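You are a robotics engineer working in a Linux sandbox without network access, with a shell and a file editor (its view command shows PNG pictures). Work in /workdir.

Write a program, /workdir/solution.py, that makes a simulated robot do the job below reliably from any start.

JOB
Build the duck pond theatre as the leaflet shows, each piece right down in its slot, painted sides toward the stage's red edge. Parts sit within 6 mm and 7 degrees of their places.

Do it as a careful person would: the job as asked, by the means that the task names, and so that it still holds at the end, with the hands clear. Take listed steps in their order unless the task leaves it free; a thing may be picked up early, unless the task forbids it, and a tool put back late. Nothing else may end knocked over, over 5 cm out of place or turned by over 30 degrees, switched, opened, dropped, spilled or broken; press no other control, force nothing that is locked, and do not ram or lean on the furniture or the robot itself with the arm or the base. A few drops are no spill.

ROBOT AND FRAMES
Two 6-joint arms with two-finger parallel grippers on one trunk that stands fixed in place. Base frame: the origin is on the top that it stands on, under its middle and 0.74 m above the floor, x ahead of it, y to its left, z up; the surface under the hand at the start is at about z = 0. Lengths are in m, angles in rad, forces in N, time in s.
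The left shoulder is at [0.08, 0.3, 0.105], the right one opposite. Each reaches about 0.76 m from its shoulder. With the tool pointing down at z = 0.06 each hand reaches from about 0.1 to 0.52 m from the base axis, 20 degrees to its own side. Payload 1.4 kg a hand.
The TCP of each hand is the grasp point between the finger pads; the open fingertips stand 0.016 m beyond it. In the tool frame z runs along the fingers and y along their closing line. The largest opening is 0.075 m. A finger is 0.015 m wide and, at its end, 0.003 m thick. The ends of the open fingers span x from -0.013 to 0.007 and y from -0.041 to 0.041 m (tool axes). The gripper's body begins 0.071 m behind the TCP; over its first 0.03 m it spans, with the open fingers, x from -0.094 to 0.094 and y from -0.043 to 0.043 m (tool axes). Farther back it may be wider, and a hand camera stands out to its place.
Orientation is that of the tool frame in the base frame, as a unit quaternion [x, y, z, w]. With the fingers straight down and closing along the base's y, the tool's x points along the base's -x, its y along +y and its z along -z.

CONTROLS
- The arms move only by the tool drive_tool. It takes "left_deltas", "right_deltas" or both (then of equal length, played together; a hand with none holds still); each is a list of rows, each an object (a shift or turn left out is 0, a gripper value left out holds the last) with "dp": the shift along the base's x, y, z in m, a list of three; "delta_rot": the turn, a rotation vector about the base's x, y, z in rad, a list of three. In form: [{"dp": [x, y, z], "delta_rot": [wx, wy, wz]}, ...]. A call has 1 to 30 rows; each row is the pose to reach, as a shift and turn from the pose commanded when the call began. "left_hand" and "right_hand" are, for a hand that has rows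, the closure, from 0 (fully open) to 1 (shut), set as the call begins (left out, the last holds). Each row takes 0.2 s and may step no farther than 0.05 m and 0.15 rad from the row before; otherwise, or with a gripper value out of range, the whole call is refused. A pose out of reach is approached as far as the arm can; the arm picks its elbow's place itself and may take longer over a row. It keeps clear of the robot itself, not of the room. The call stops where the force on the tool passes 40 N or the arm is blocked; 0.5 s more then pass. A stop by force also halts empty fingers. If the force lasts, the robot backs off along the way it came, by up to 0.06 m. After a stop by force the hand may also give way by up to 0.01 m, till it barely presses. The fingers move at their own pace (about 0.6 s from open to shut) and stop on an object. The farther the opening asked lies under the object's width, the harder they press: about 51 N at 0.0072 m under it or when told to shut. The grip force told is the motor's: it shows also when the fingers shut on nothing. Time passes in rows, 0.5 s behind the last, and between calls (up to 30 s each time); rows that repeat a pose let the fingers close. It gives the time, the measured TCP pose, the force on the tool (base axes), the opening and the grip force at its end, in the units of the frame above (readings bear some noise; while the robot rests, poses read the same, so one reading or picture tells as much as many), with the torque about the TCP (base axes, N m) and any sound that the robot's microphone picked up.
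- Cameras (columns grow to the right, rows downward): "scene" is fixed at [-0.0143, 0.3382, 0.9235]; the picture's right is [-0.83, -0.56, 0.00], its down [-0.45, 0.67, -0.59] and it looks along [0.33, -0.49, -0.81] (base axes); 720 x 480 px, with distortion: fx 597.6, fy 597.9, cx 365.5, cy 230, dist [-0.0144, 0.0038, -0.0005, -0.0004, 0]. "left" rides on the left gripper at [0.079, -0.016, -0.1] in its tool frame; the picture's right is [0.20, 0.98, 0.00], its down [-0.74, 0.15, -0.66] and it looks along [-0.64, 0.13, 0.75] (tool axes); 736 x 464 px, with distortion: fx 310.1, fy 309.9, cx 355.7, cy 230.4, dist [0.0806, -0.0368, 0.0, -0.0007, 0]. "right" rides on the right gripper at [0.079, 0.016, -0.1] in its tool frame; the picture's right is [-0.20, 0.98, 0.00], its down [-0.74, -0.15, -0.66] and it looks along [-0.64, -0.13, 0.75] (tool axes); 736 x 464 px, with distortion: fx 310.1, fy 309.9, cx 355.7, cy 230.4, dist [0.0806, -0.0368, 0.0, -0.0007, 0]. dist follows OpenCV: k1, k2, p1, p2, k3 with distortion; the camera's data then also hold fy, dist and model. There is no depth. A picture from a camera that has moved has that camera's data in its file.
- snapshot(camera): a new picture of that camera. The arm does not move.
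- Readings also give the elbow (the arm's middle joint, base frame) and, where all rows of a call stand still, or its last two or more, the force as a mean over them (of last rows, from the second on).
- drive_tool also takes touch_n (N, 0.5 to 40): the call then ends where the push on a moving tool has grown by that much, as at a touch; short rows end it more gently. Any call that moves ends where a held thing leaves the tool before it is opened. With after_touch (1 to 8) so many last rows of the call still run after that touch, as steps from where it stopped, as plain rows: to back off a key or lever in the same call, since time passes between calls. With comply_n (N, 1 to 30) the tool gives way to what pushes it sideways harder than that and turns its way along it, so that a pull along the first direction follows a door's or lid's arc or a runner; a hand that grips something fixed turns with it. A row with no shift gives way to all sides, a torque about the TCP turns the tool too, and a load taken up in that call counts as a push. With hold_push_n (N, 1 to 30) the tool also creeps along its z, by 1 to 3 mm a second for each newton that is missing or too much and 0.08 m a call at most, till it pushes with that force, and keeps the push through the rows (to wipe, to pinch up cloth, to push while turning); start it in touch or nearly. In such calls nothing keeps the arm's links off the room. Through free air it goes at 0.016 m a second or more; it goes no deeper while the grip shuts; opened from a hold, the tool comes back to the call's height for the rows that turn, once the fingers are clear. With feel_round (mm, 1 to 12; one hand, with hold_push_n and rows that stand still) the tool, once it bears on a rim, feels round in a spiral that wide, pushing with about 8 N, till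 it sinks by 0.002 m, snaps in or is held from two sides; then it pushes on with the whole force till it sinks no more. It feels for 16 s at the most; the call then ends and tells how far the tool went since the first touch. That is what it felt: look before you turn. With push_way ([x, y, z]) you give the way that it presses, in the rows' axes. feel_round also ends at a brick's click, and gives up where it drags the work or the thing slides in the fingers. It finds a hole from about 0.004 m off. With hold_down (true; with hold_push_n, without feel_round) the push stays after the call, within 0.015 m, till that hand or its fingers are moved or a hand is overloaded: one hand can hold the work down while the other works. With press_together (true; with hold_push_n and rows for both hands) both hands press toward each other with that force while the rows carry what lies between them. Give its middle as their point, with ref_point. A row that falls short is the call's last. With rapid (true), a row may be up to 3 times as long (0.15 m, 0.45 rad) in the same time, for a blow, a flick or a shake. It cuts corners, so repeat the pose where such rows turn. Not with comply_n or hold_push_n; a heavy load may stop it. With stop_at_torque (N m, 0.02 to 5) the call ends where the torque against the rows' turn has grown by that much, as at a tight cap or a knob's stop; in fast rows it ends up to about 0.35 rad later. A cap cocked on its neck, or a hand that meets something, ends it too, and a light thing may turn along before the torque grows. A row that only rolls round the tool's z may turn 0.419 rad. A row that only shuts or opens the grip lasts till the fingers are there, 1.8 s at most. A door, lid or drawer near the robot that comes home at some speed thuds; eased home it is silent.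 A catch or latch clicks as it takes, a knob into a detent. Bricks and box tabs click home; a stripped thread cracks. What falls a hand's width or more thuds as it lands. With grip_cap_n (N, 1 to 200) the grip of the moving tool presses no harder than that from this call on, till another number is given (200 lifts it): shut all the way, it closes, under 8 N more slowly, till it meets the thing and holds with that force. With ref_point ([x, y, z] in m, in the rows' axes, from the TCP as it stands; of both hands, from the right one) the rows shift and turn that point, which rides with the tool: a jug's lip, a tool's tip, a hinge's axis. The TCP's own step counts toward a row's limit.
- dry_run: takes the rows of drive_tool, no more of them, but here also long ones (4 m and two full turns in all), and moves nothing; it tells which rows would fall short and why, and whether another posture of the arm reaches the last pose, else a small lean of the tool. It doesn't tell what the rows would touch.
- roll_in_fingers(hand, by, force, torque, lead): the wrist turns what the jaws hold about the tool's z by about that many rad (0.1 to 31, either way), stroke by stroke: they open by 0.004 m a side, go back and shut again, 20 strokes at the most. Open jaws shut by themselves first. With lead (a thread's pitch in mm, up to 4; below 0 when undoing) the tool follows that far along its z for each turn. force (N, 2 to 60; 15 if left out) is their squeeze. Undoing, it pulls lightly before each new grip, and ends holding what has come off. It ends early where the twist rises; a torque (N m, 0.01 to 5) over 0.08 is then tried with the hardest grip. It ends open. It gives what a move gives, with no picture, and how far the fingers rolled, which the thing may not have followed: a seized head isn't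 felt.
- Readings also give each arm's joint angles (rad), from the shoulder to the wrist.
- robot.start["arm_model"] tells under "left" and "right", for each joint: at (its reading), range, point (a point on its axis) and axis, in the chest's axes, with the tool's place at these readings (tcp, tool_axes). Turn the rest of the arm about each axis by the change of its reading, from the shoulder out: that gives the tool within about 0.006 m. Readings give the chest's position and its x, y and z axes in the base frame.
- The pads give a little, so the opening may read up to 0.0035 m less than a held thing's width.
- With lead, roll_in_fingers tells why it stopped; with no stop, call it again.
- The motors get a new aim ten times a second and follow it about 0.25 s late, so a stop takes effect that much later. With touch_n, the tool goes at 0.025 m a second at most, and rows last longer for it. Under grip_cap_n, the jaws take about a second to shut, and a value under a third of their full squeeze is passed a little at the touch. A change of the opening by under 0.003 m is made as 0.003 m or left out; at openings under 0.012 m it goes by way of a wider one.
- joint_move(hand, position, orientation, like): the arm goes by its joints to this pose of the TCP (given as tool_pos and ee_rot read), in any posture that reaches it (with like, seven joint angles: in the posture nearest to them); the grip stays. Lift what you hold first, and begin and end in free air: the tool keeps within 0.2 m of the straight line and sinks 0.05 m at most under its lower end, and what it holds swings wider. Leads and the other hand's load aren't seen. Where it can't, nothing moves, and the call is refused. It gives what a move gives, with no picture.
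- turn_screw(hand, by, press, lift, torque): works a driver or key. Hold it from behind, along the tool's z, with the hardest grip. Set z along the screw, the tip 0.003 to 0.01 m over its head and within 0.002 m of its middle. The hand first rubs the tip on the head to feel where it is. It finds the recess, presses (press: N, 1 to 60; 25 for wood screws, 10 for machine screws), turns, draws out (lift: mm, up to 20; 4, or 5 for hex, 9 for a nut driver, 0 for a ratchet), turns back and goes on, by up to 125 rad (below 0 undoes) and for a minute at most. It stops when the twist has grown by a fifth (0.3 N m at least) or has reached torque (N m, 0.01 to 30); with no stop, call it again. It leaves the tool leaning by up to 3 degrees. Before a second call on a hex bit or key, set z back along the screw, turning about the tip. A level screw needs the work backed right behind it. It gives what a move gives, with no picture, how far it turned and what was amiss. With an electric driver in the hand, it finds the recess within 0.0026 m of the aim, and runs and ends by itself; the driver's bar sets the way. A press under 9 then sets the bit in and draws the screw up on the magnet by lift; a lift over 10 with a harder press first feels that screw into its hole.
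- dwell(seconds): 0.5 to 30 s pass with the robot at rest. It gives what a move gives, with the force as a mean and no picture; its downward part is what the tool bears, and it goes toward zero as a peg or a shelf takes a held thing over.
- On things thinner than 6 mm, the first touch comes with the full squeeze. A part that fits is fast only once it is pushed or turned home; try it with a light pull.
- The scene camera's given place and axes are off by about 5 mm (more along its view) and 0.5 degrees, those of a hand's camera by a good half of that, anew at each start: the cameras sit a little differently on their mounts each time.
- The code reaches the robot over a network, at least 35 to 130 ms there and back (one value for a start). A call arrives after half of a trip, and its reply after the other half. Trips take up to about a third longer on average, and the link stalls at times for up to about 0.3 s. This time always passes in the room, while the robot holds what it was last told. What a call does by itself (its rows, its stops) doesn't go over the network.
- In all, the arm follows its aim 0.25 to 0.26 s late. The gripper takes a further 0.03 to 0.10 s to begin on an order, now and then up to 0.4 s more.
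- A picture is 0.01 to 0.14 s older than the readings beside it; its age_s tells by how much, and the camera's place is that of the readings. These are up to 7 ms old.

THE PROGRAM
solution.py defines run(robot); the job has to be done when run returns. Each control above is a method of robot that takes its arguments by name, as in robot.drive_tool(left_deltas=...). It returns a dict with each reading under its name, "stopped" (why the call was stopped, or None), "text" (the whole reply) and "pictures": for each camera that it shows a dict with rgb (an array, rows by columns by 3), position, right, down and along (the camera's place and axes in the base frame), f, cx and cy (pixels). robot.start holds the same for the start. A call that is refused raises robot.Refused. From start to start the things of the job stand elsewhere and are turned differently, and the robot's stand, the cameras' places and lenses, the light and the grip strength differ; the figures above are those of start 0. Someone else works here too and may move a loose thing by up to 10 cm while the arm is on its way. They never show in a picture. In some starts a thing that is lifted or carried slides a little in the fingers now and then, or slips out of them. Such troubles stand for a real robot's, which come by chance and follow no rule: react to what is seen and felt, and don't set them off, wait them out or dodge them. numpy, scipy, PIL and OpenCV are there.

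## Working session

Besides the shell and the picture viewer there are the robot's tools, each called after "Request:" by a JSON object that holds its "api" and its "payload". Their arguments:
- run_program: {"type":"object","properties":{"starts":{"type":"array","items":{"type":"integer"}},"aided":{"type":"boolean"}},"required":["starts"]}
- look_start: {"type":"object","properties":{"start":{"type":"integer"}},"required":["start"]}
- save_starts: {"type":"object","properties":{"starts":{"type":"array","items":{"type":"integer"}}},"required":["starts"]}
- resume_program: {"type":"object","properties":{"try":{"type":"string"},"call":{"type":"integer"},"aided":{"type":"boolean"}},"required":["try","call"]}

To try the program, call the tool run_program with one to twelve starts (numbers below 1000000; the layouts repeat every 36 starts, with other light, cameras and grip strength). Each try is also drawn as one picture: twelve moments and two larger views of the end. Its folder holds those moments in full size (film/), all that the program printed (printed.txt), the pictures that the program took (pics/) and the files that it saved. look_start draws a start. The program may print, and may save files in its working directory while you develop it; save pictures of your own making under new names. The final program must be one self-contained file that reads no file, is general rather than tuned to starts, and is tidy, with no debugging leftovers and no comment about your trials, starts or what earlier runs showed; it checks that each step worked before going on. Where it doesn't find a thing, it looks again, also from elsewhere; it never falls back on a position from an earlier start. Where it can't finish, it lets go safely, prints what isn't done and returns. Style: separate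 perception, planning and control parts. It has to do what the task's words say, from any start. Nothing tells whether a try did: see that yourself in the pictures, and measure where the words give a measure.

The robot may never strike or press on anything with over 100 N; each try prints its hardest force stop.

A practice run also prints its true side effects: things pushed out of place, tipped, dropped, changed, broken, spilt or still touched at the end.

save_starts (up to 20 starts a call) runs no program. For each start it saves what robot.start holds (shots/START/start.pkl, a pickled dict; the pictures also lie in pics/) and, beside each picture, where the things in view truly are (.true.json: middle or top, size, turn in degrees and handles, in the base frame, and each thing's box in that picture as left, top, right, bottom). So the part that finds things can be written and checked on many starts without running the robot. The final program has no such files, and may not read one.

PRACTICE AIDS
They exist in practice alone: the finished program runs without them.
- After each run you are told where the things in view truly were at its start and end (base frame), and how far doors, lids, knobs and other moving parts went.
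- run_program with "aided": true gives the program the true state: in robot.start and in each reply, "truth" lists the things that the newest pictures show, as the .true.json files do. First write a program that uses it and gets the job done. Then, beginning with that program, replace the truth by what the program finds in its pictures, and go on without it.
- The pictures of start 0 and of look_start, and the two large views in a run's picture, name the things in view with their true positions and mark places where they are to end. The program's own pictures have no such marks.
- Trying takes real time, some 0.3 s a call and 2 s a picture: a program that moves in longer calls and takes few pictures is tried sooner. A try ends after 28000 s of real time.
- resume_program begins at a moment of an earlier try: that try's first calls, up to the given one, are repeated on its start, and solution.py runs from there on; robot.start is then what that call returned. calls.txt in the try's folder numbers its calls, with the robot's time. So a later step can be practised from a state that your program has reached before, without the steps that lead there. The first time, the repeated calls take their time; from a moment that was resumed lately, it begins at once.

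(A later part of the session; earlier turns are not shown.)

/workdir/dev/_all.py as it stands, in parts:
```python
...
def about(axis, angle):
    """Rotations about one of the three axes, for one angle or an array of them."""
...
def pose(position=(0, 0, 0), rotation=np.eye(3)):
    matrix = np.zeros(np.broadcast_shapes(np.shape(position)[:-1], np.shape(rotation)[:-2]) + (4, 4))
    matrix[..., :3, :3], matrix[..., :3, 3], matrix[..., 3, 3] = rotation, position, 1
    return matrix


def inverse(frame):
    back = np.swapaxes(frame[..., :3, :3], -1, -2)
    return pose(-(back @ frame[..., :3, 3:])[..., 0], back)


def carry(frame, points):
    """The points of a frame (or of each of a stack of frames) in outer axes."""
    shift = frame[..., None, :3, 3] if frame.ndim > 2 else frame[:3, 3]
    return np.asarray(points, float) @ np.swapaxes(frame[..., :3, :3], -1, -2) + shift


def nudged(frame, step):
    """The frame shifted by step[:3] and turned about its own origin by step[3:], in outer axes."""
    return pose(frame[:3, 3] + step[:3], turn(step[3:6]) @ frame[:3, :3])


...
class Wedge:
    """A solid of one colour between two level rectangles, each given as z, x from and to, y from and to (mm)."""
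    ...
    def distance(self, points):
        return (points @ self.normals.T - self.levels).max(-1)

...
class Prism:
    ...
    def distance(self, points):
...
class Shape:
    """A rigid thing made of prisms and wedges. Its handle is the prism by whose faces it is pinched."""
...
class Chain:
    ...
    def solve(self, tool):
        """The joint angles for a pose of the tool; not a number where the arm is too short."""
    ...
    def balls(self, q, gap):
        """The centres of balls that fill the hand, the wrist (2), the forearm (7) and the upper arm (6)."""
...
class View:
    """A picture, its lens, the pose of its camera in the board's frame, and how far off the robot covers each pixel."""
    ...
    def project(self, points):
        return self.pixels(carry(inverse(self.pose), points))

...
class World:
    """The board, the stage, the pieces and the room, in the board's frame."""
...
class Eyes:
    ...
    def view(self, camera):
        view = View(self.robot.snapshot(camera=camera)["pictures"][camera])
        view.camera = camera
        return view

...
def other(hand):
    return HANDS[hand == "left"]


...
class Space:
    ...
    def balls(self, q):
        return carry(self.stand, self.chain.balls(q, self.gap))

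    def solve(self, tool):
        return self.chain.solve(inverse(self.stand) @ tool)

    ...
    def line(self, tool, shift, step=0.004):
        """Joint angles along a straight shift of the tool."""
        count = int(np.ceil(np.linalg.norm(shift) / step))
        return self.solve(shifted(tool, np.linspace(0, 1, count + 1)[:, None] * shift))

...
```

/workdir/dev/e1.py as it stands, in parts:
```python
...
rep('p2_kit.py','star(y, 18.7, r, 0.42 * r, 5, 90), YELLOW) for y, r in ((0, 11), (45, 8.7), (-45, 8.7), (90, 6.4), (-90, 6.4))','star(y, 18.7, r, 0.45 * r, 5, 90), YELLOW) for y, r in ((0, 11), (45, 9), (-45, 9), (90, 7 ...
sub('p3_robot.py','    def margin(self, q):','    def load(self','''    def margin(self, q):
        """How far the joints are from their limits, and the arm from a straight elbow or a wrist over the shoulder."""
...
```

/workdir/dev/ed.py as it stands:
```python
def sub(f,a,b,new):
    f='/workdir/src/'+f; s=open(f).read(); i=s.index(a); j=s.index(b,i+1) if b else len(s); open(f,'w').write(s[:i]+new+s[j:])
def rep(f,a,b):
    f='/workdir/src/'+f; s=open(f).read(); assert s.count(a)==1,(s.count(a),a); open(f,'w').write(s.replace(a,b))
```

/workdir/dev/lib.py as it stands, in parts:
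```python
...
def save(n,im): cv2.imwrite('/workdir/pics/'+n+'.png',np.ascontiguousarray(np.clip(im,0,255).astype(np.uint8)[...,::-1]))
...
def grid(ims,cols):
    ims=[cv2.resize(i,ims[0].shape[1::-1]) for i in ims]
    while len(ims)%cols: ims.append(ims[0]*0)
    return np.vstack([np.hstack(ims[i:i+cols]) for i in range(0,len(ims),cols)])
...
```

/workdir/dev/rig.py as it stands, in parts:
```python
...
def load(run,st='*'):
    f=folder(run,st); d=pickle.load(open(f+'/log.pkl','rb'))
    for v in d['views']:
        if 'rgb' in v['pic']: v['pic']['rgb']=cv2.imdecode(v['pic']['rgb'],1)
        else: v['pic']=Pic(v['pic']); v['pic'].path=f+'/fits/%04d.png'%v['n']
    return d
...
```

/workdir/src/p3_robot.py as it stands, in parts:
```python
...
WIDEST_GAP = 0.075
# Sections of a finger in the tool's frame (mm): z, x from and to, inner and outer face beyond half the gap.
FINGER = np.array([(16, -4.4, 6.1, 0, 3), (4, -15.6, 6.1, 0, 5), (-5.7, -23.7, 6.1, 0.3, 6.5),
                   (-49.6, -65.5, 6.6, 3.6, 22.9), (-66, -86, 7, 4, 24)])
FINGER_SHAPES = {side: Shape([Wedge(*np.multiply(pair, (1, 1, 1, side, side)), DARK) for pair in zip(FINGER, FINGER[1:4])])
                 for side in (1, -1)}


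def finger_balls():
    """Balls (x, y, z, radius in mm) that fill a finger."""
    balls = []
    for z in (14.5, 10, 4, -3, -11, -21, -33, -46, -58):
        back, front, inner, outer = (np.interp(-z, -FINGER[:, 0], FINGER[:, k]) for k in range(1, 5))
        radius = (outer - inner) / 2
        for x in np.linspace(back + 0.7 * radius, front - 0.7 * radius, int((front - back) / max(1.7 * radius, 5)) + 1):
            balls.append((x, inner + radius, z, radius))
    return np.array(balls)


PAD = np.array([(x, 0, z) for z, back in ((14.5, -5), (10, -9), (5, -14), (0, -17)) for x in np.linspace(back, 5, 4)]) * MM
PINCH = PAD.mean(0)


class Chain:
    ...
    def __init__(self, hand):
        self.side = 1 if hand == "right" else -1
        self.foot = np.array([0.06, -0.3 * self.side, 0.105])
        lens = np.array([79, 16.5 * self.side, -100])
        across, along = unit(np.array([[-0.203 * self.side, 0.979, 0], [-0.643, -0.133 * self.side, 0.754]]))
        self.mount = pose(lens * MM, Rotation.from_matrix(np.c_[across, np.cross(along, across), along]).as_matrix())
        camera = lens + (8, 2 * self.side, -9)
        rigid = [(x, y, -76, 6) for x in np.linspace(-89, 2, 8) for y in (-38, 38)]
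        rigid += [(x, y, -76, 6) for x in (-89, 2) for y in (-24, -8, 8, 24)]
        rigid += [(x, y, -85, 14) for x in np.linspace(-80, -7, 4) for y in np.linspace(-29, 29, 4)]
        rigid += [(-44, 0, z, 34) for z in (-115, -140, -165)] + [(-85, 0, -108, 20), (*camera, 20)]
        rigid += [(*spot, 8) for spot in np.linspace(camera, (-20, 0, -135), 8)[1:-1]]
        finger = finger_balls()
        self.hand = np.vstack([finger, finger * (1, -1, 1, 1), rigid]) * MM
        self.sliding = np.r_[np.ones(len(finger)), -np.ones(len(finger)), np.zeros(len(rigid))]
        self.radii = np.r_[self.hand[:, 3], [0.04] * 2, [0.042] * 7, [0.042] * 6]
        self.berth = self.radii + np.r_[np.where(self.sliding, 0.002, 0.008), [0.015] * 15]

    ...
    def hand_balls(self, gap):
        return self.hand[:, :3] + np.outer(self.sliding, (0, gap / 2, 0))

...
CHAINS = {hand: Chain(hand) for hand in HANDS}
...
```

View /workdir/pics/a.png

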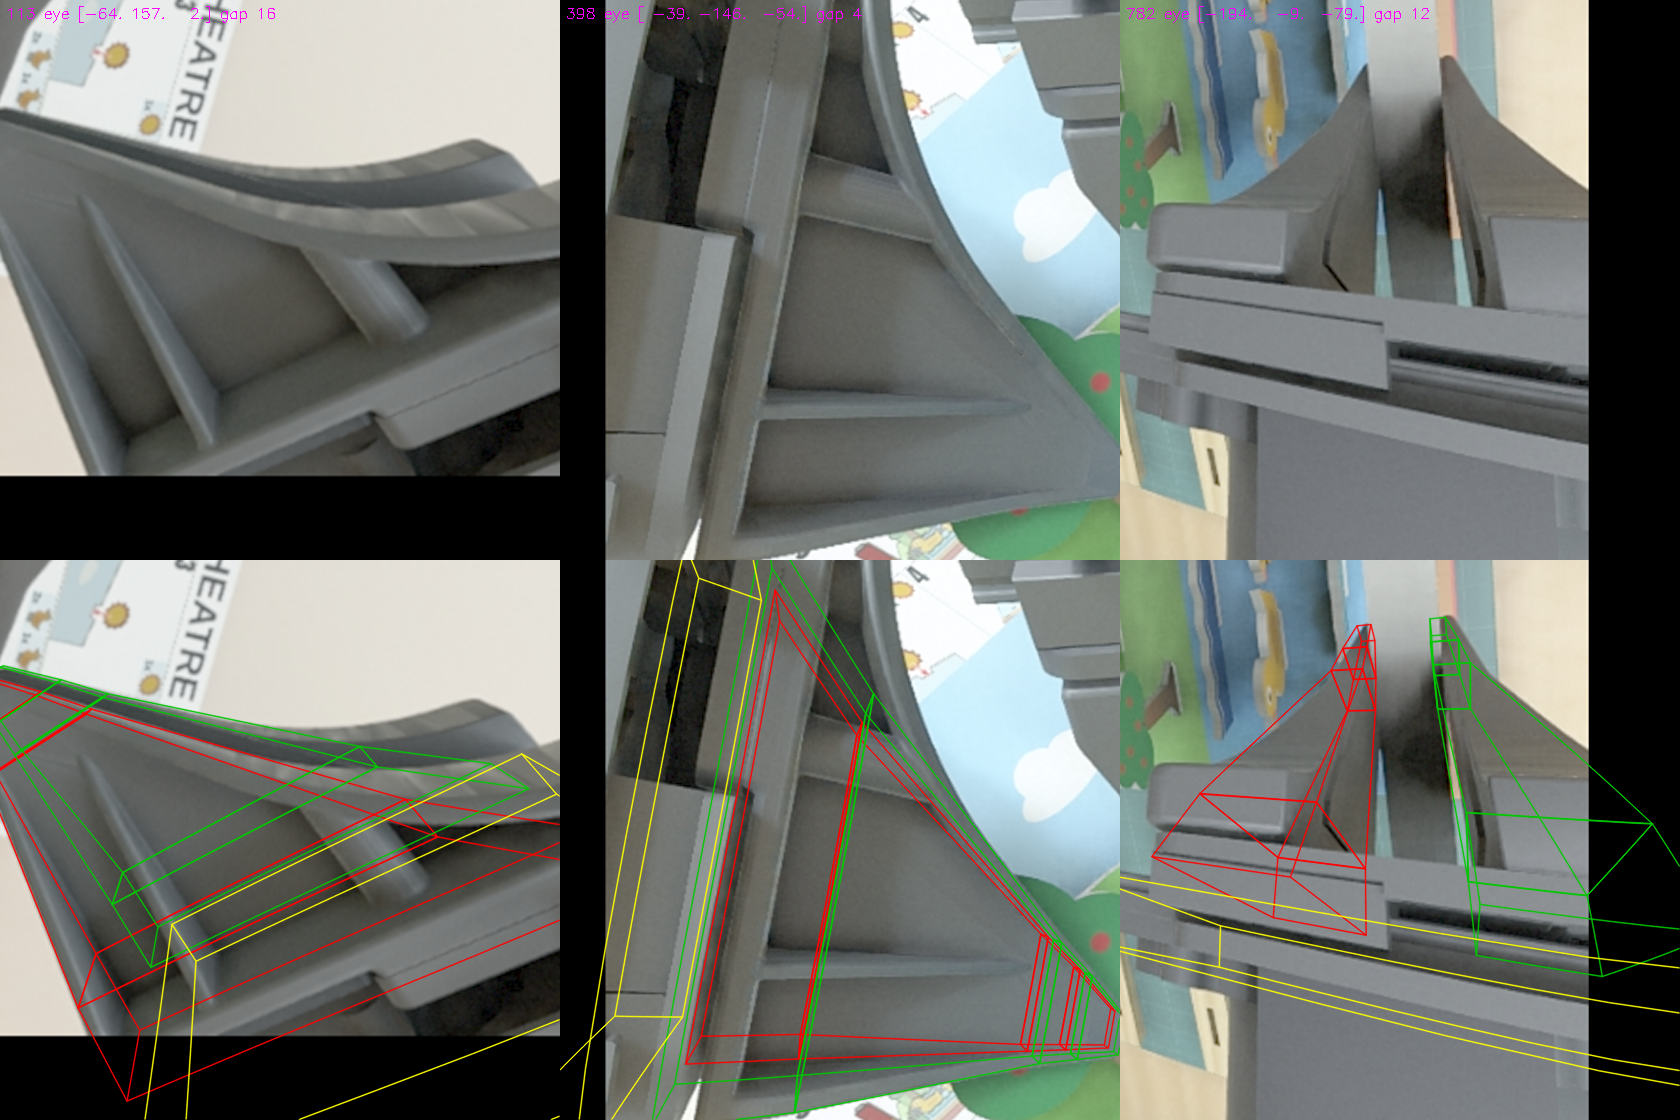

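View /workdir/pics/b.png

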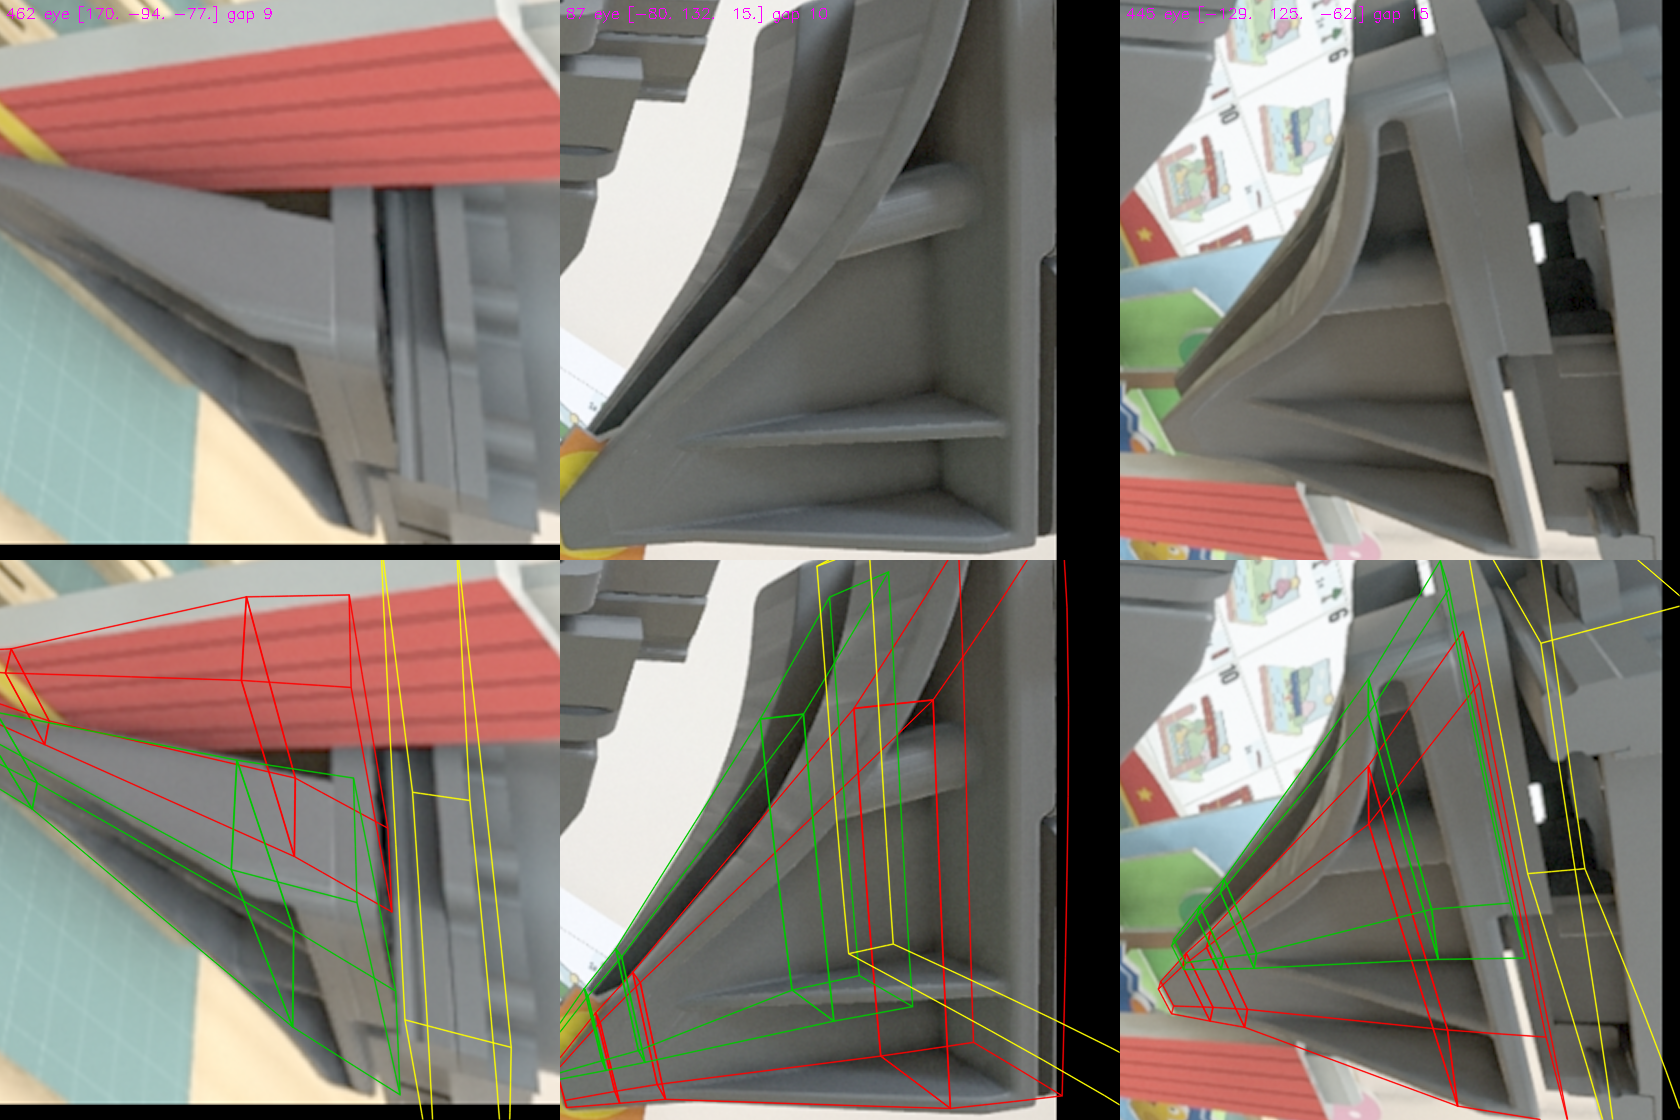

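```bash
cd /workdir/dev; cat > t34.py <<'EOF'
from rig import *
ims=[]
for st,n,side in ((7,398,-1),(2,87,1)):
    d=load(15,st); v=[x for x in d['views'] if x['n']==n][-1]; view=View(v['pic']); view.pose=v['pose']; h=other(v['camera']); T=v['tools'][h]; g=v['gaps'][h]
    s=6; j,i=np.meshgrid(np.arange(130*s),np.arange(125*s)); x=j/s-110; z=20-i/s
    y=side*(g*500+np.interp(-z,[-16,-4,5.7,52,70],[3,5,6.5,23.5,24]))
    m=view.project(carry(T,np.c_[x.ravel(),y.ravel(),z.ravel()]*MM)).reshape(*x.shape,2).astype(np.float32)
    im=np.clip(255*(np.maximum(cv2.remap(view.image,m[...,0],m[...,1],cv2.INTER_CUBIC),0)/255)**0.55,0,255).astype(np.uint8)
    for X in range(-100,20,20): cv2.line(im,((X+110)*s,0),((X+110)*s,9999),(255,0,255),1); cv2.putText(im,str(X),((X+110)*s,12),0,.5,(255,0,0),1)
    for Z in range(-100,20,10): cv2.line(im,(0,(20-Z)*s),(9999,(20-Z)*s),(255,0,255),1); cv2.putText(im,str(Z),(0,(20-Z)*s),0,.5,(255,0,0),1)
    ims.append(im)
save('a',grid(ims,2))
EOF
python t34.py
```

```text
(no output)
```

View /workdir/pics/a.png

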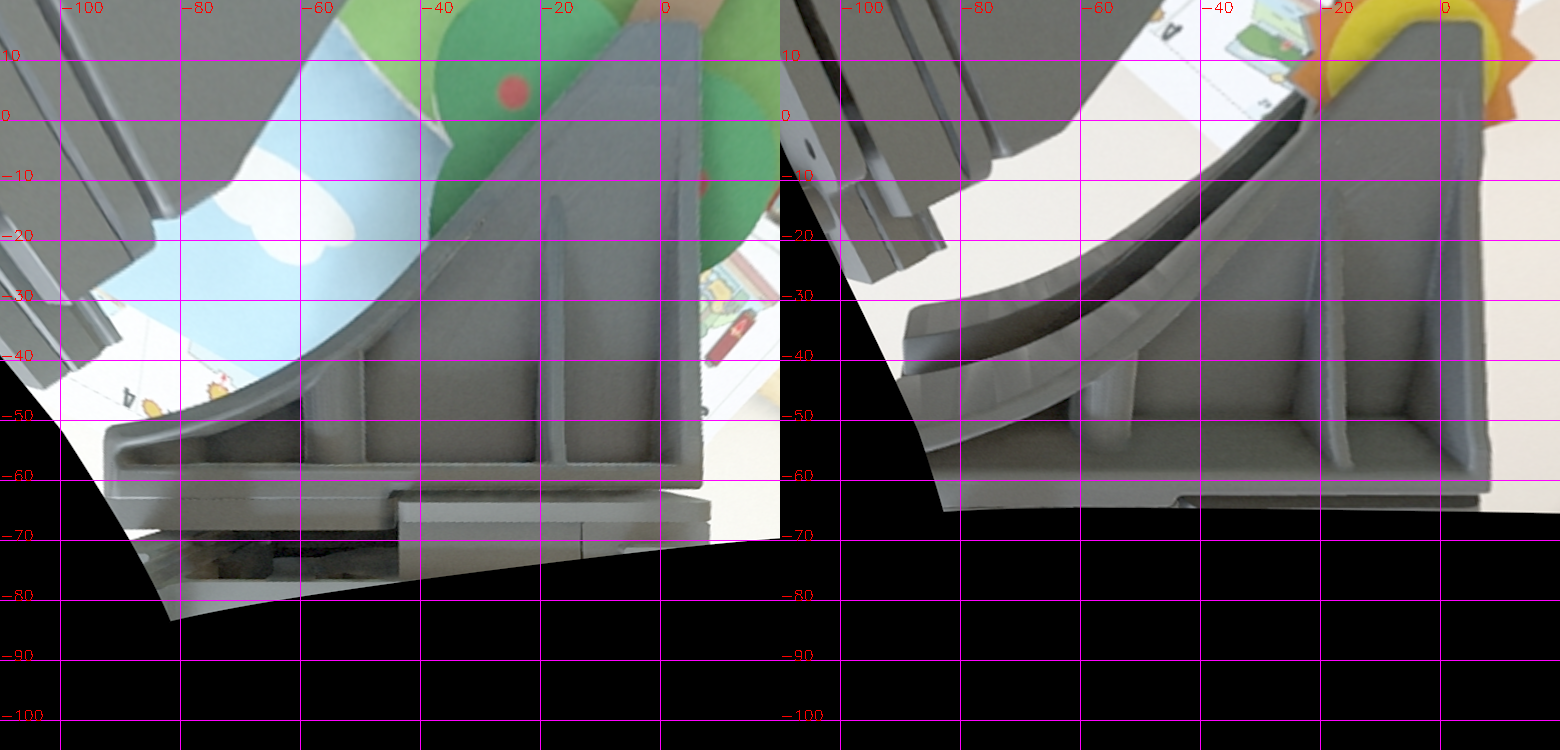

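```bash
cd /workdir/dev; cat lag.py; cat > t35.py <<'EOF'
from rig import *
def rows_of(d):
    cmd={}; last=None
    for n,(name,kw,r) in enumerate(d['log'],1):
        if name=='joint_move': cmd[kw['hand']]=pose(kw['position'],Rotation.from_quat(kw['orientation']).as_matrix())
        if name=='drive_tool':
            h=[h for h in HANDS if h+'_deltas' in kw][0]; T=np.array([nudged(cmd[h],np.r_[x['dp'],x['delta_rot']]) for x in kw[h+'_deltas']])
            yield n,h,T,cmd.get(other(h)),r; cmd[h]=T[-1]
def gaps(h,T,O,r):
    a=CHAINS[h].balls(CHAINS[h].solve(T),r[h+'_finger_gap']); b=CHAINS[other(h)].balls(CHAINS[other(h)].solve(O),r[other(h)+'_finger_gap']); R=CHAINS[h].radii
    D=np.linalg.norm(a[:,:,None]-b[None,None],axis=-1)-R[:,None]-R
    return D
def nm(k):
    ch=CHAINS['left']; n=len(ch.hand)
    return str((ch.hand[k]*1000).round()) if k<n else ['wrist']*2 [k-n] if False else 'arm%d'%(k-n) if k>=n else ''
def nm(k):
    ch=CHAINS['left']; n=len(ch.hand)
    return str((ch.hand[k]*1000).round()) if k<n else 'arm%d'%(k-n)
if __name__=='__main__':
  d=load(15,2)
  for n,h,T,O,r in rows_of(d):
    if n==358:
        D=gaps(h,T,O,r)
        for k in range(18,len(T)):
            i,j=np.unravel_index(D[k].argmin(),D[k].shape); print(k+1,'%.1f'%(D[k].min()*1000),nm(i),nm(j))
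        print(r['left_joint angles'],r['right_joint angles'],CHAINS[h].solve(T[22:26]))
  res=[]
  for run,st in ((15,1),(15,7),(15,2),(15,8),(13,9),(13,8),(13,1),(15,11)):
    for n,h,T,O,r in rows_of(load(run,st)):
        if O is None or n<10: continue
        D=gaps(h,T[::2],O,r).min(0)
        if np.isfinite(D.min()) and D.min()<0.04: i,j=np.unravel_index(D.argmin(),D.shape); res.append((round(D.min()*1000,1),run,st,n,h,nm(i),nm(j)))
  seen=set()
  for x in sorted(res):
    if x[1:3]+x[5:] not in seen and len(seen)<25: print(x); seen.add(x[1:3]+x[5:])
EOF
python t35.py
```

```text
import sys; sys.path.insert(0,'/workdir/dev')
from rig import *
def moves(run,st="*"):
    d=load(run,st); cmd={}; rd={}; out=[]
    for i,(n,kw,r) in enumerate(d['log']):
        if n=='snapshot': continue
        for h in HANDS:
            c=CHAINS[h]; q=read_joints(r,h)
            if n=='joint_move' and kw['hand']==h: cmd[h]=c.solve(pose(kw['position'],Rotation.from_quat(kw['orientation']).as_matrix()))
            if h+'_deltas' in kw and h in cmd:
                T=c.tool(cmd[h]); Q=np.array([c.solve(nudged(T,np.r_[x['dp'],x['delta_rot']])) for x in kw[h+'_deltas']])
                out.append(dict(n=i+1,hand=h,c0=cmd[h],Q=Q,q0=rd[h],q1=q,t=r['time_s'],f=r[h+'_force'])); cmd[h]=Q[-1]
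            rd[h]=q
    return out
if __name__=='__main__':
    M=moves(int(sys.argv[1]),sys.argv[2])
    W=np.full((900,1700,3),255,np.uint8)
    for a,h in enumerate(HANDS):
        for j in range(6):
            ox,oy=j*283+141,a*450+225; cv2.line(W,(ox-140,oy),(ox+140,oy),(0,0,0)); cv2.line(W,(ox-140,oy-220),(ox-140,oy+220),(0,0,0))
            for k in (-30,-20,-10,10,20,30): cv2.line(W,(ox-140,oy-k*6),(ox+140,oy-k*6),(220,220,220))
            P=[]
            for m in M:
                if m['hand']!=h: continue
                Q=m['Q']; mv=(m['q1']-m['q0'])[j]
                if len(Q)<3 or np.abs(Q[-1]-Q[-3]).max()>1e-5 or abs(mv)<0.0015: continue
                P.append((CHAINS[h].load(m['q1'])[j] if j in(1,2,3,4) else m['q1'][j],(Q[-1]-m['q1'])[j],mv))
            P=np.array(P); lo,hi=P[:,0].min(),P[:,0].max(); cv2.putText(W,'%s %d %.2f..%.2f'%(h,j,lo,hi),(ox-135,oy-205),0,.5,(0,0,0))
            for x,y,mv in P: cv2.circle(W,(int(ox-130+260*(x-lo)/(hi-lo)),int(oy-y*6000)),2 if abs(mv)<.01 else 4,(255,0,0) if mv>0 else (0,0,255),-1 if abs(mv)<.01 else 1)
    save('a',W)
19 24.3 [ 5. -2. 14.  2.] [-89. -38. -76.   6.]
20 15.7 [ 5. -2. 14.  2.] [-89. -24. -76.   6.]
21 10.3 [ 5. -2. 14.  2.] [-89.  -8. -76.   6.]
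22 7.1 [-5. -2. 14.  2.] [-89.  -8. -76.   6.]
23 7.2 [-9. -2. 10.  2.] [-89.   8. -76.   6.]
24 8.4 [-9. -2.  4.  2.] [-89.  24. -76.   6.]
25 9.7 [-14.  -5. -11.   4.] [-89.  38. -76.   6.]
26 9.7 [-14.  -5. -11.   4.] [-89.  38. -76.   6.]
27 9.7 [-14.  -5. -11.   4.] [-89.  38. -76.   6.]
28 9.7 [-14.  -5. -11.   4.] [-89.  38. -76.   6.]
[0.859, -0.709, 0.0, 2.658, 0.197, 1.309, 1.014] [1.115, 0.223, 0.0, 1.742, 1.257, 1.651, -0.445] [[ 0.8187 -0.7022  2.6421  0.1919  1.3038  0.9945]
 [ 0.8633 -0.7115  2.6755  0.1687  1.295   1.0236]
 [ 0.9081 -0.7208  2.709   0.1454  1.2863  1.0527]
 [ 0.9081 -0.7208  2.709   0.1454  1.2863  1.0527]]
(np.float64(-1.9), 15, 2, 125, 'left', '[-80. -29. -85.  14.]', '[-89.  38. -76.   6.]')
(np.float64(1.9), 13, 9, 683, 'right', '[-89.  38. -76.   6.]', '[ -2.  -5. -11.   4.]')
(np.float64(4.8), 15, 2, 109, 'right', '[-35.   7. -21.   5.]', '[-14.  -2.   4.   2.]')
(np.float64(6.2), 13, 9, 781, 'right', '[-89.  38. -76.   6.]', '[-10. -10. -33.   7.]')
(np.float64(6.6), 13, 9, 451, 'left', '[-89. -38. -76.   6.]', '[-76.  38. -76.   6.]')
(np.float64(6.7), 13, 9, 824, 'right', '[  87.  -18. -109.   20.]', '[-26.  -5. -11.   4.]')
(np.float64(7.1), 13, 1, 205, 'right', '[-56.  12. -46.   9.]', '[ 5. -2. 14.  2.]')
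(np.float64(7.2), 15, 2, 358, 'left', '[-9. -2. 10.  2.]', '[-89.   8. -76.   6.]')
(np.float64(7.5), 13, 1, 201, 'right', '[-56.  12. -46.   9.]', '[ 0. -2. 14.  2.]')
(np.float64(7.7), 13, 9, 823, 'right', '[  87.  -18. -109.   20.]', '[-25.  -7. -21.   5.]')
(np.float64(8.5), 13, 9, 419, 'left', '[-69. -14. -58.  10.]', '[-37.  38. -76.   6.]')
(np.float64(8.5), 13, 9, 676, 'right', '[-89.  38. -76.   6.]', '[  3.  -7. -21.   5.]')
(np.float64(8.5), 15, 7, 307, 'right', '[-89.  38. -76.   6.]', '[  2. -38. -76.   6.]')
(np.float64(8.7), 15, 2, 228, 'left', '[-14.  -2.   4.   2.]', '[-89.  38. -76.   6.]')
(np.float64(9.1), 13, 9, 772, 'right', '[-89.  38. -76.   6.]', '[  0. -12. -46.   9.]')
(np.float64(9.2), 13, 9, 279, 'right', '[-26.   5. -11.   4.]', '[ 5. -2. 14.  2.]')
(np.float64(9.4), 13, 9, 581, 'left', '[-89. -38. -76.   6.]', '[-56. -12. -46.   9.]')
(np.float64(9.6), 13, 9, 820, 'right', '[  87.  -18. -109.   20.]', '[-22. -10. -33.   7.]')
(np.float64(9.6), 13, 9, 821, 'right', '[  87.  -18. -109.   20.]', '[-33. -10. -33.   7.]')
(np.float64(9.7), 13, 1, 307, 'right', '[-89.  24. -76.   6.]', '[-5. -2. 14.  2.]')
(np.float64(9.7), 13, 8, 128, 'left', '[-69. -14. -58.  10.]', '[ -85.    0. -108.   20.]')
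(np.float64(9.7), 13, 8, 129, 'right', '[ -85.    0. -108.   20.]', '[-69. -14. -58.  10.]')
(np.float64(9.7), 15, 2, 139, 'right', '[-56.  29. -85.  14.]', '[-89. -38. -76.   6.]')
(np.float64(9.7), 15, 2, 235, 'right', '[-89.  38. -76.   6.]', '[-14.  -2.   4.   2.]')
(np.float64(9.9), 13, 9, 453, 'left', '[-89. -38. -76.   6.]', '[-80.  29. -85.  14.]')/workdir/dev/t35.py:15: SyntaxWarning: 'int' object is not subscriptable; perhaps you missed a comma?
  return str((ch.hand[k]*1000).round()) if k<n else ['wrist']*2 [k-n] if False else 'arm%d'%(k-n) if k>=n else ''
```

```bash
cd /workdir/dev; cp -r ../src src_v3; cat > /tmp/e.py <<'EOF'
import sys; sys.path.insert(0,'/workdir/dev')
from ed import *
sub('p3_robot.py',"# Sections of a finger","PAD = ",'''# Sections of a finger in the tool's frame (mm): z, x from and to, inner and outer face beyond half the gap.
FINGER = np.array([(16, -4.4, 6.1, 0, 3), (4, -15.6, 6.1, 0, 5), (-5.7, -23.7, 6.1, 0.3, 6.5), (-49.6, -65.5, 6.6, 3.6, 22.9)])
FINGER_SHAPES = {side: Shape([Wedge(*np.multiply(pair, (1, 1, 1, side, side)), DARK) for pair in zip(FINGER, FINGER[1:])])
                 for side in (1, -1)}


def finger_balls():
    """Balls (x, y, z, radius in mm) that fill a finger, with smaller ones along the rim of its heel."""
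    balls = []
    for z in (14.5, 10, 4, -3, -11, -21, -33, -45):
        back, front, inner, outer = (np.interp(-z, -FINGER[:, 0], FINGER[:, k]) for k in range(1, 5))
        radius = (outer - inner) / 2
        for x in np.linspace(back + 0.7 * radius, front - 0.7 * radius, int((front - back) / max(1.7 * radius, 5)) + 1):
            balls.append((x, inner + radius, z, radius))
    balls += [(x, 19.5, -56.5, 5.5) for x in np.linspace(-88, 3, 11)] + [(x, 9, -56.5, 6) for x in (-87, -77, -67, 2)]
    balls += [(x, np.interp(-z, (30, 51), (13, 21)), z, 3.5) for x, z in
              ((-45, -32), (-51, -37), (-57, -42), (-65, -46), (-73, -50), (-81, -52), (4, -33), (4, -42), (4, -50))]
    return np.array(balls)


''')
rep('p3_robot.py',"""        rigid = [(x, y, -76, 6) for x in np.linspace(-89, 2, 8) for y in (-38, 38)]
        rigid += [(x, y, -76, 6) for x in (-89, 2) for y in (-24, -8, 8, 24)]
""","""        rigid = [(x, *ring) for x in np.linspace(-89, 2, 9) for side in (1, -1) for ring in ((38 * side, -77, 6), (30 * side, -67, 5.5))]
        rigid += [(x, y, -70, 8) for x in (-86, 0) for y in (-20, -7, 7, 20)]
""")
EOF
python /tmp/e.py; cat > t32.py <<'EOF'
from rig import *
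def near(run,st,n,hand,names,dz=(0,)):
    d=load(run,st); v=[x for x in d['views'] if x['n']==n][-1]; w=World(); ch=CHAINS[hand]; print('--',run,st,n,hand,(inverse(v['stage'])@v['tools'][hand]).round(3)[:3,2:].T.tolist())
    for name in names:
        p=w.pieces[name]; out=[]
        for lean in (-.062,0,.062):
            foot=pose((p.part.seat[0,3] if name!='sun' else .082,0,0.029)); P=v['stage']@foot@pose(rotation=about(1,lean))@inverse(foot)@p.part.seat
            c=carry(v['tools'][hand],ch.hand_balls(v['gaps'][hand])); dist=p.shape.distance(carry(inverse(P),c))-ch.hand[:,3]; k=dist.argmin()
            out.append('%.1f %s'%(dist[k]*1000,(ch.hand[k]*1000).round()))
        print('   ',name,out)
print(len(CHAINS['left'].hand))
near(15,1,233,'right',['cherry tree','apple tree'])
near(15,2,242,'right',['cherry tree','apple tree'])
near(15,7,501,'right',['cherry tree','apple tree'])
for st,n in ((1,143),(2,141),(7,368)): near(15,st,n,'right',['sky','sun'])
EOF
python t32.py
```

```text
197
-- 15 1 233 right [[0.004, 0.348, -0.937], [-0.002, -0.006, 0.059]]
    cherry tree ['3.1 [  3. -20. -56.   6.]', '4.4 [  3. -20. -56.   6.]', '6.3 [  2. -38. -77.   6.]']
    apple tree ['-1.2 [-81. -21. -52.   4.]', '0.7 [-81. -21. -52.   4.]', '6.8 [-81. -21. -52.   4.]']
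-- 15 2 242 right [[0.002, 0.34, -0.941], [-0.002, 0.005, 0.053]]
    cherry tree ['8.6 [  0. -20. -70.   8.]', '8.9 [  2. -30. -67.   6.]', '9.0 [  2. -30. -67.   6.]']
    apple tree ['-7.4 [-70. -20. -56.   6.]', '-1.5 [-88. -20. -56.   6.]', '0.6 [-78. -30. -67.   6.]']
-- 15 7 501 right [[0.002, -0.168, -0.986], [-0.002, 0.015, 0.057]]
    cherry tree ['-6.7 [-88.  20. -56.   6.]', '-5.2 [-89.  30. -67.   6.]', '-2.5 [-89.  30. -67.   6.]']
    apple tree ['4.1 [  4.  21. -50.   4.]', '4.9 [  4.  21. -50.   4.]', '7.7 [  4.  21. -50.   4.]']
-- 15 1 143 right [[0.015, -0.034, -0.999], [0.052, 0.033, 0.115]]
    sky ['-5.5 [  4. -21. -50.   4.]', '2.1 [-70. -20. -56.   6.]', '8.3 [-66. -30. -67.   6.]']
    sun ['36.7 [  87.   18. -109.   20.]', '34.0 [  87.   18. -109.   20.]', '40.0 [  87.   18. -109.   20.]']
-- 15 2 141 right [[0.016, -0.002, -1.0], [0.052, 0.03, 0.109]]
    sky ['-6.4 [-70. -20. -56.   6.]', '2.0 [-66. -30. -67.   6.]', '5.1 [-66. -30. -67.   6.]']
    sun ['27.7 [  87.   18. -109.   20.]', '27.8 [  87.   18. -109.   20.]', '39.4 [  87.   18. -109.   20.]']
-- 15 7 368 right [[0.019, 0.007, -1.0], [0.053, 0.031, 0.106]]
    sky ['-6.4 [  3. -20. -56.   6.]', '-1.4 [  2. -30. -67.   6.]', '2.9 [  2. -30. -67.   6.]']
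    sun ['23.4 [  87.   18. -109.   20.]', '27.4 [  87.   18. -109.   20.]', '38.7 [  87.   18. -109.   20.]']
```

```bash
cd /workdir; ls; wc -l src/*; cat solution.py; cat dev/lib.py | head -80
```

```text
dev
pics
runs
shots
solution.py
src
start0
    15 src/p0_head.py
   255 src/p1_geometry.py
   160 src/p2_kit.py
   130 src/p3_robot.py
   268 src/p4_edges.py
   133 src/p5_belief.py
   223 src/p6_eyes.py
   352 src/p7_plan.py
   165 src/p8_control.py
   286 src/p9_job.py
  1987 total
import sys; sys.path.insert(0,'/workdir/dev')
from rig import *
def job(b,spy):
    b.prepare()
    for p in b.world.pieces.values():
        S['width']=thickness(p); checkpoint(b,p.name)
        if not b.install(p):
            print('FAILED',p.name)
            if b.world.holder(p): break
    checkpoint(b,'end')
    for h in HANDS: b.park(h)
run=rigged(job)
import os; os.environ["OPENBLAS_NUM_THREADS"]=os.environ["OMP_NUM_THREADS"]="1"
import glob,pickle,json,os,sys,time
_src="".join(open(f).read()+"\n\n" for f in sorted(glob.glob("/workdir/src/p*.py")))
if open('/workdir/dev/_all.py').read()!=_src: open('/workdir/dev/_all.py','w').write(_src)
exec(compile(_src,'/workdir/dev/_all.py','exec'))
np.set_printoptions(precision=4,suppress=True,linewidth=180)
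def save(n,im): cv2.imwrite('/workdir/pics/'+n+'.png',np.ascontiguousarray(np.clip(im,0,255).astype(np.uint8)[...,::-1]))
def start(n): return pickle.load(open(f'/workdir/shots/{n}/start.pkl','rb'))
def truth(n): return json.load(open(f'/workdir/shots/{n}/pics/000_scene.true.json'))['things']
def stage_xy(n):
    t=[x for x in truth(n) if x['name']=='sky flat'][0]['centre']
    return np.array([t[0]-0.182,t[1]-0.267])
def draw(view,sets,sc=1,flip=True,text='',hid=True):
    im=view.image.copy()
    if hid: m=view.cover<9; im[m]=im[m]*0.75+[0,0,40]
    im=cv2.resize(im,None,fx=sc,fy=sc,interpolation=cv2.INTER_CUBIC); im=np.clip(im,0,255).astype(np.uint8)
    for e in sets:
        if e.view is not view: continue
        px=view.project(e.points()); m=e.misses if e.misses is not None else np.zeros(len(e))
        for p,k in zip(px,m):
            cv2.circle(im,tuple(np.round(((p+.5)*sc-.5)*16).astype(int)),14,(0,0,255) if k<1 else (255,0,0),-1,cv2.LINE_AA,4)
    if flip: im=np.ascontiguousarray(im[::-1,::-1])
    cv2.putText(im,text,(5,18),0,0.55,(255,0,255),2)
    return im
def grid(ims,cols):
    ims=[cv2.resize(i,ims[0].shape[1::-1]) for i in ims]
    while len(ims)%cols: ims.append(ims[0]*0)
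    return np.vstack([np.hstack(ims[i:i+cols]) for i in range(0,len(ims),cols)])
def ortho(view,o,u,v,w,h,scene=None):
    j,i=np.meshgrid(np.arange(w),np.arange(h))
    P=(np.array(o)+j[...,None]*np.array(u)+i[...,None]*np.array(v)).reshape(-1,3)
    m=view.project(P).reshape(h,w,2).astype(np.float32); ok=view.shows(P,1).reshape(h,w)
    return cv2.remap(view.image,m[...,0],m[...,1],cv2.INTER_CUBIC),ok
FITS=[]
def REPORT(fit,attempt): FITS.append(fit)
class Still:
    def __init__(s,st): s.start=st
    def snapshot(s,camera): return s.start
def reads(belief,r):
    for h in HANDS: belief.read(h,CHAINS[h].solve(pose(r[h+'_tool_pos'],Rotation.from_quat(r[h+'_ee_rot']).as_matrix())),r[h+'_finger_gap'])
```

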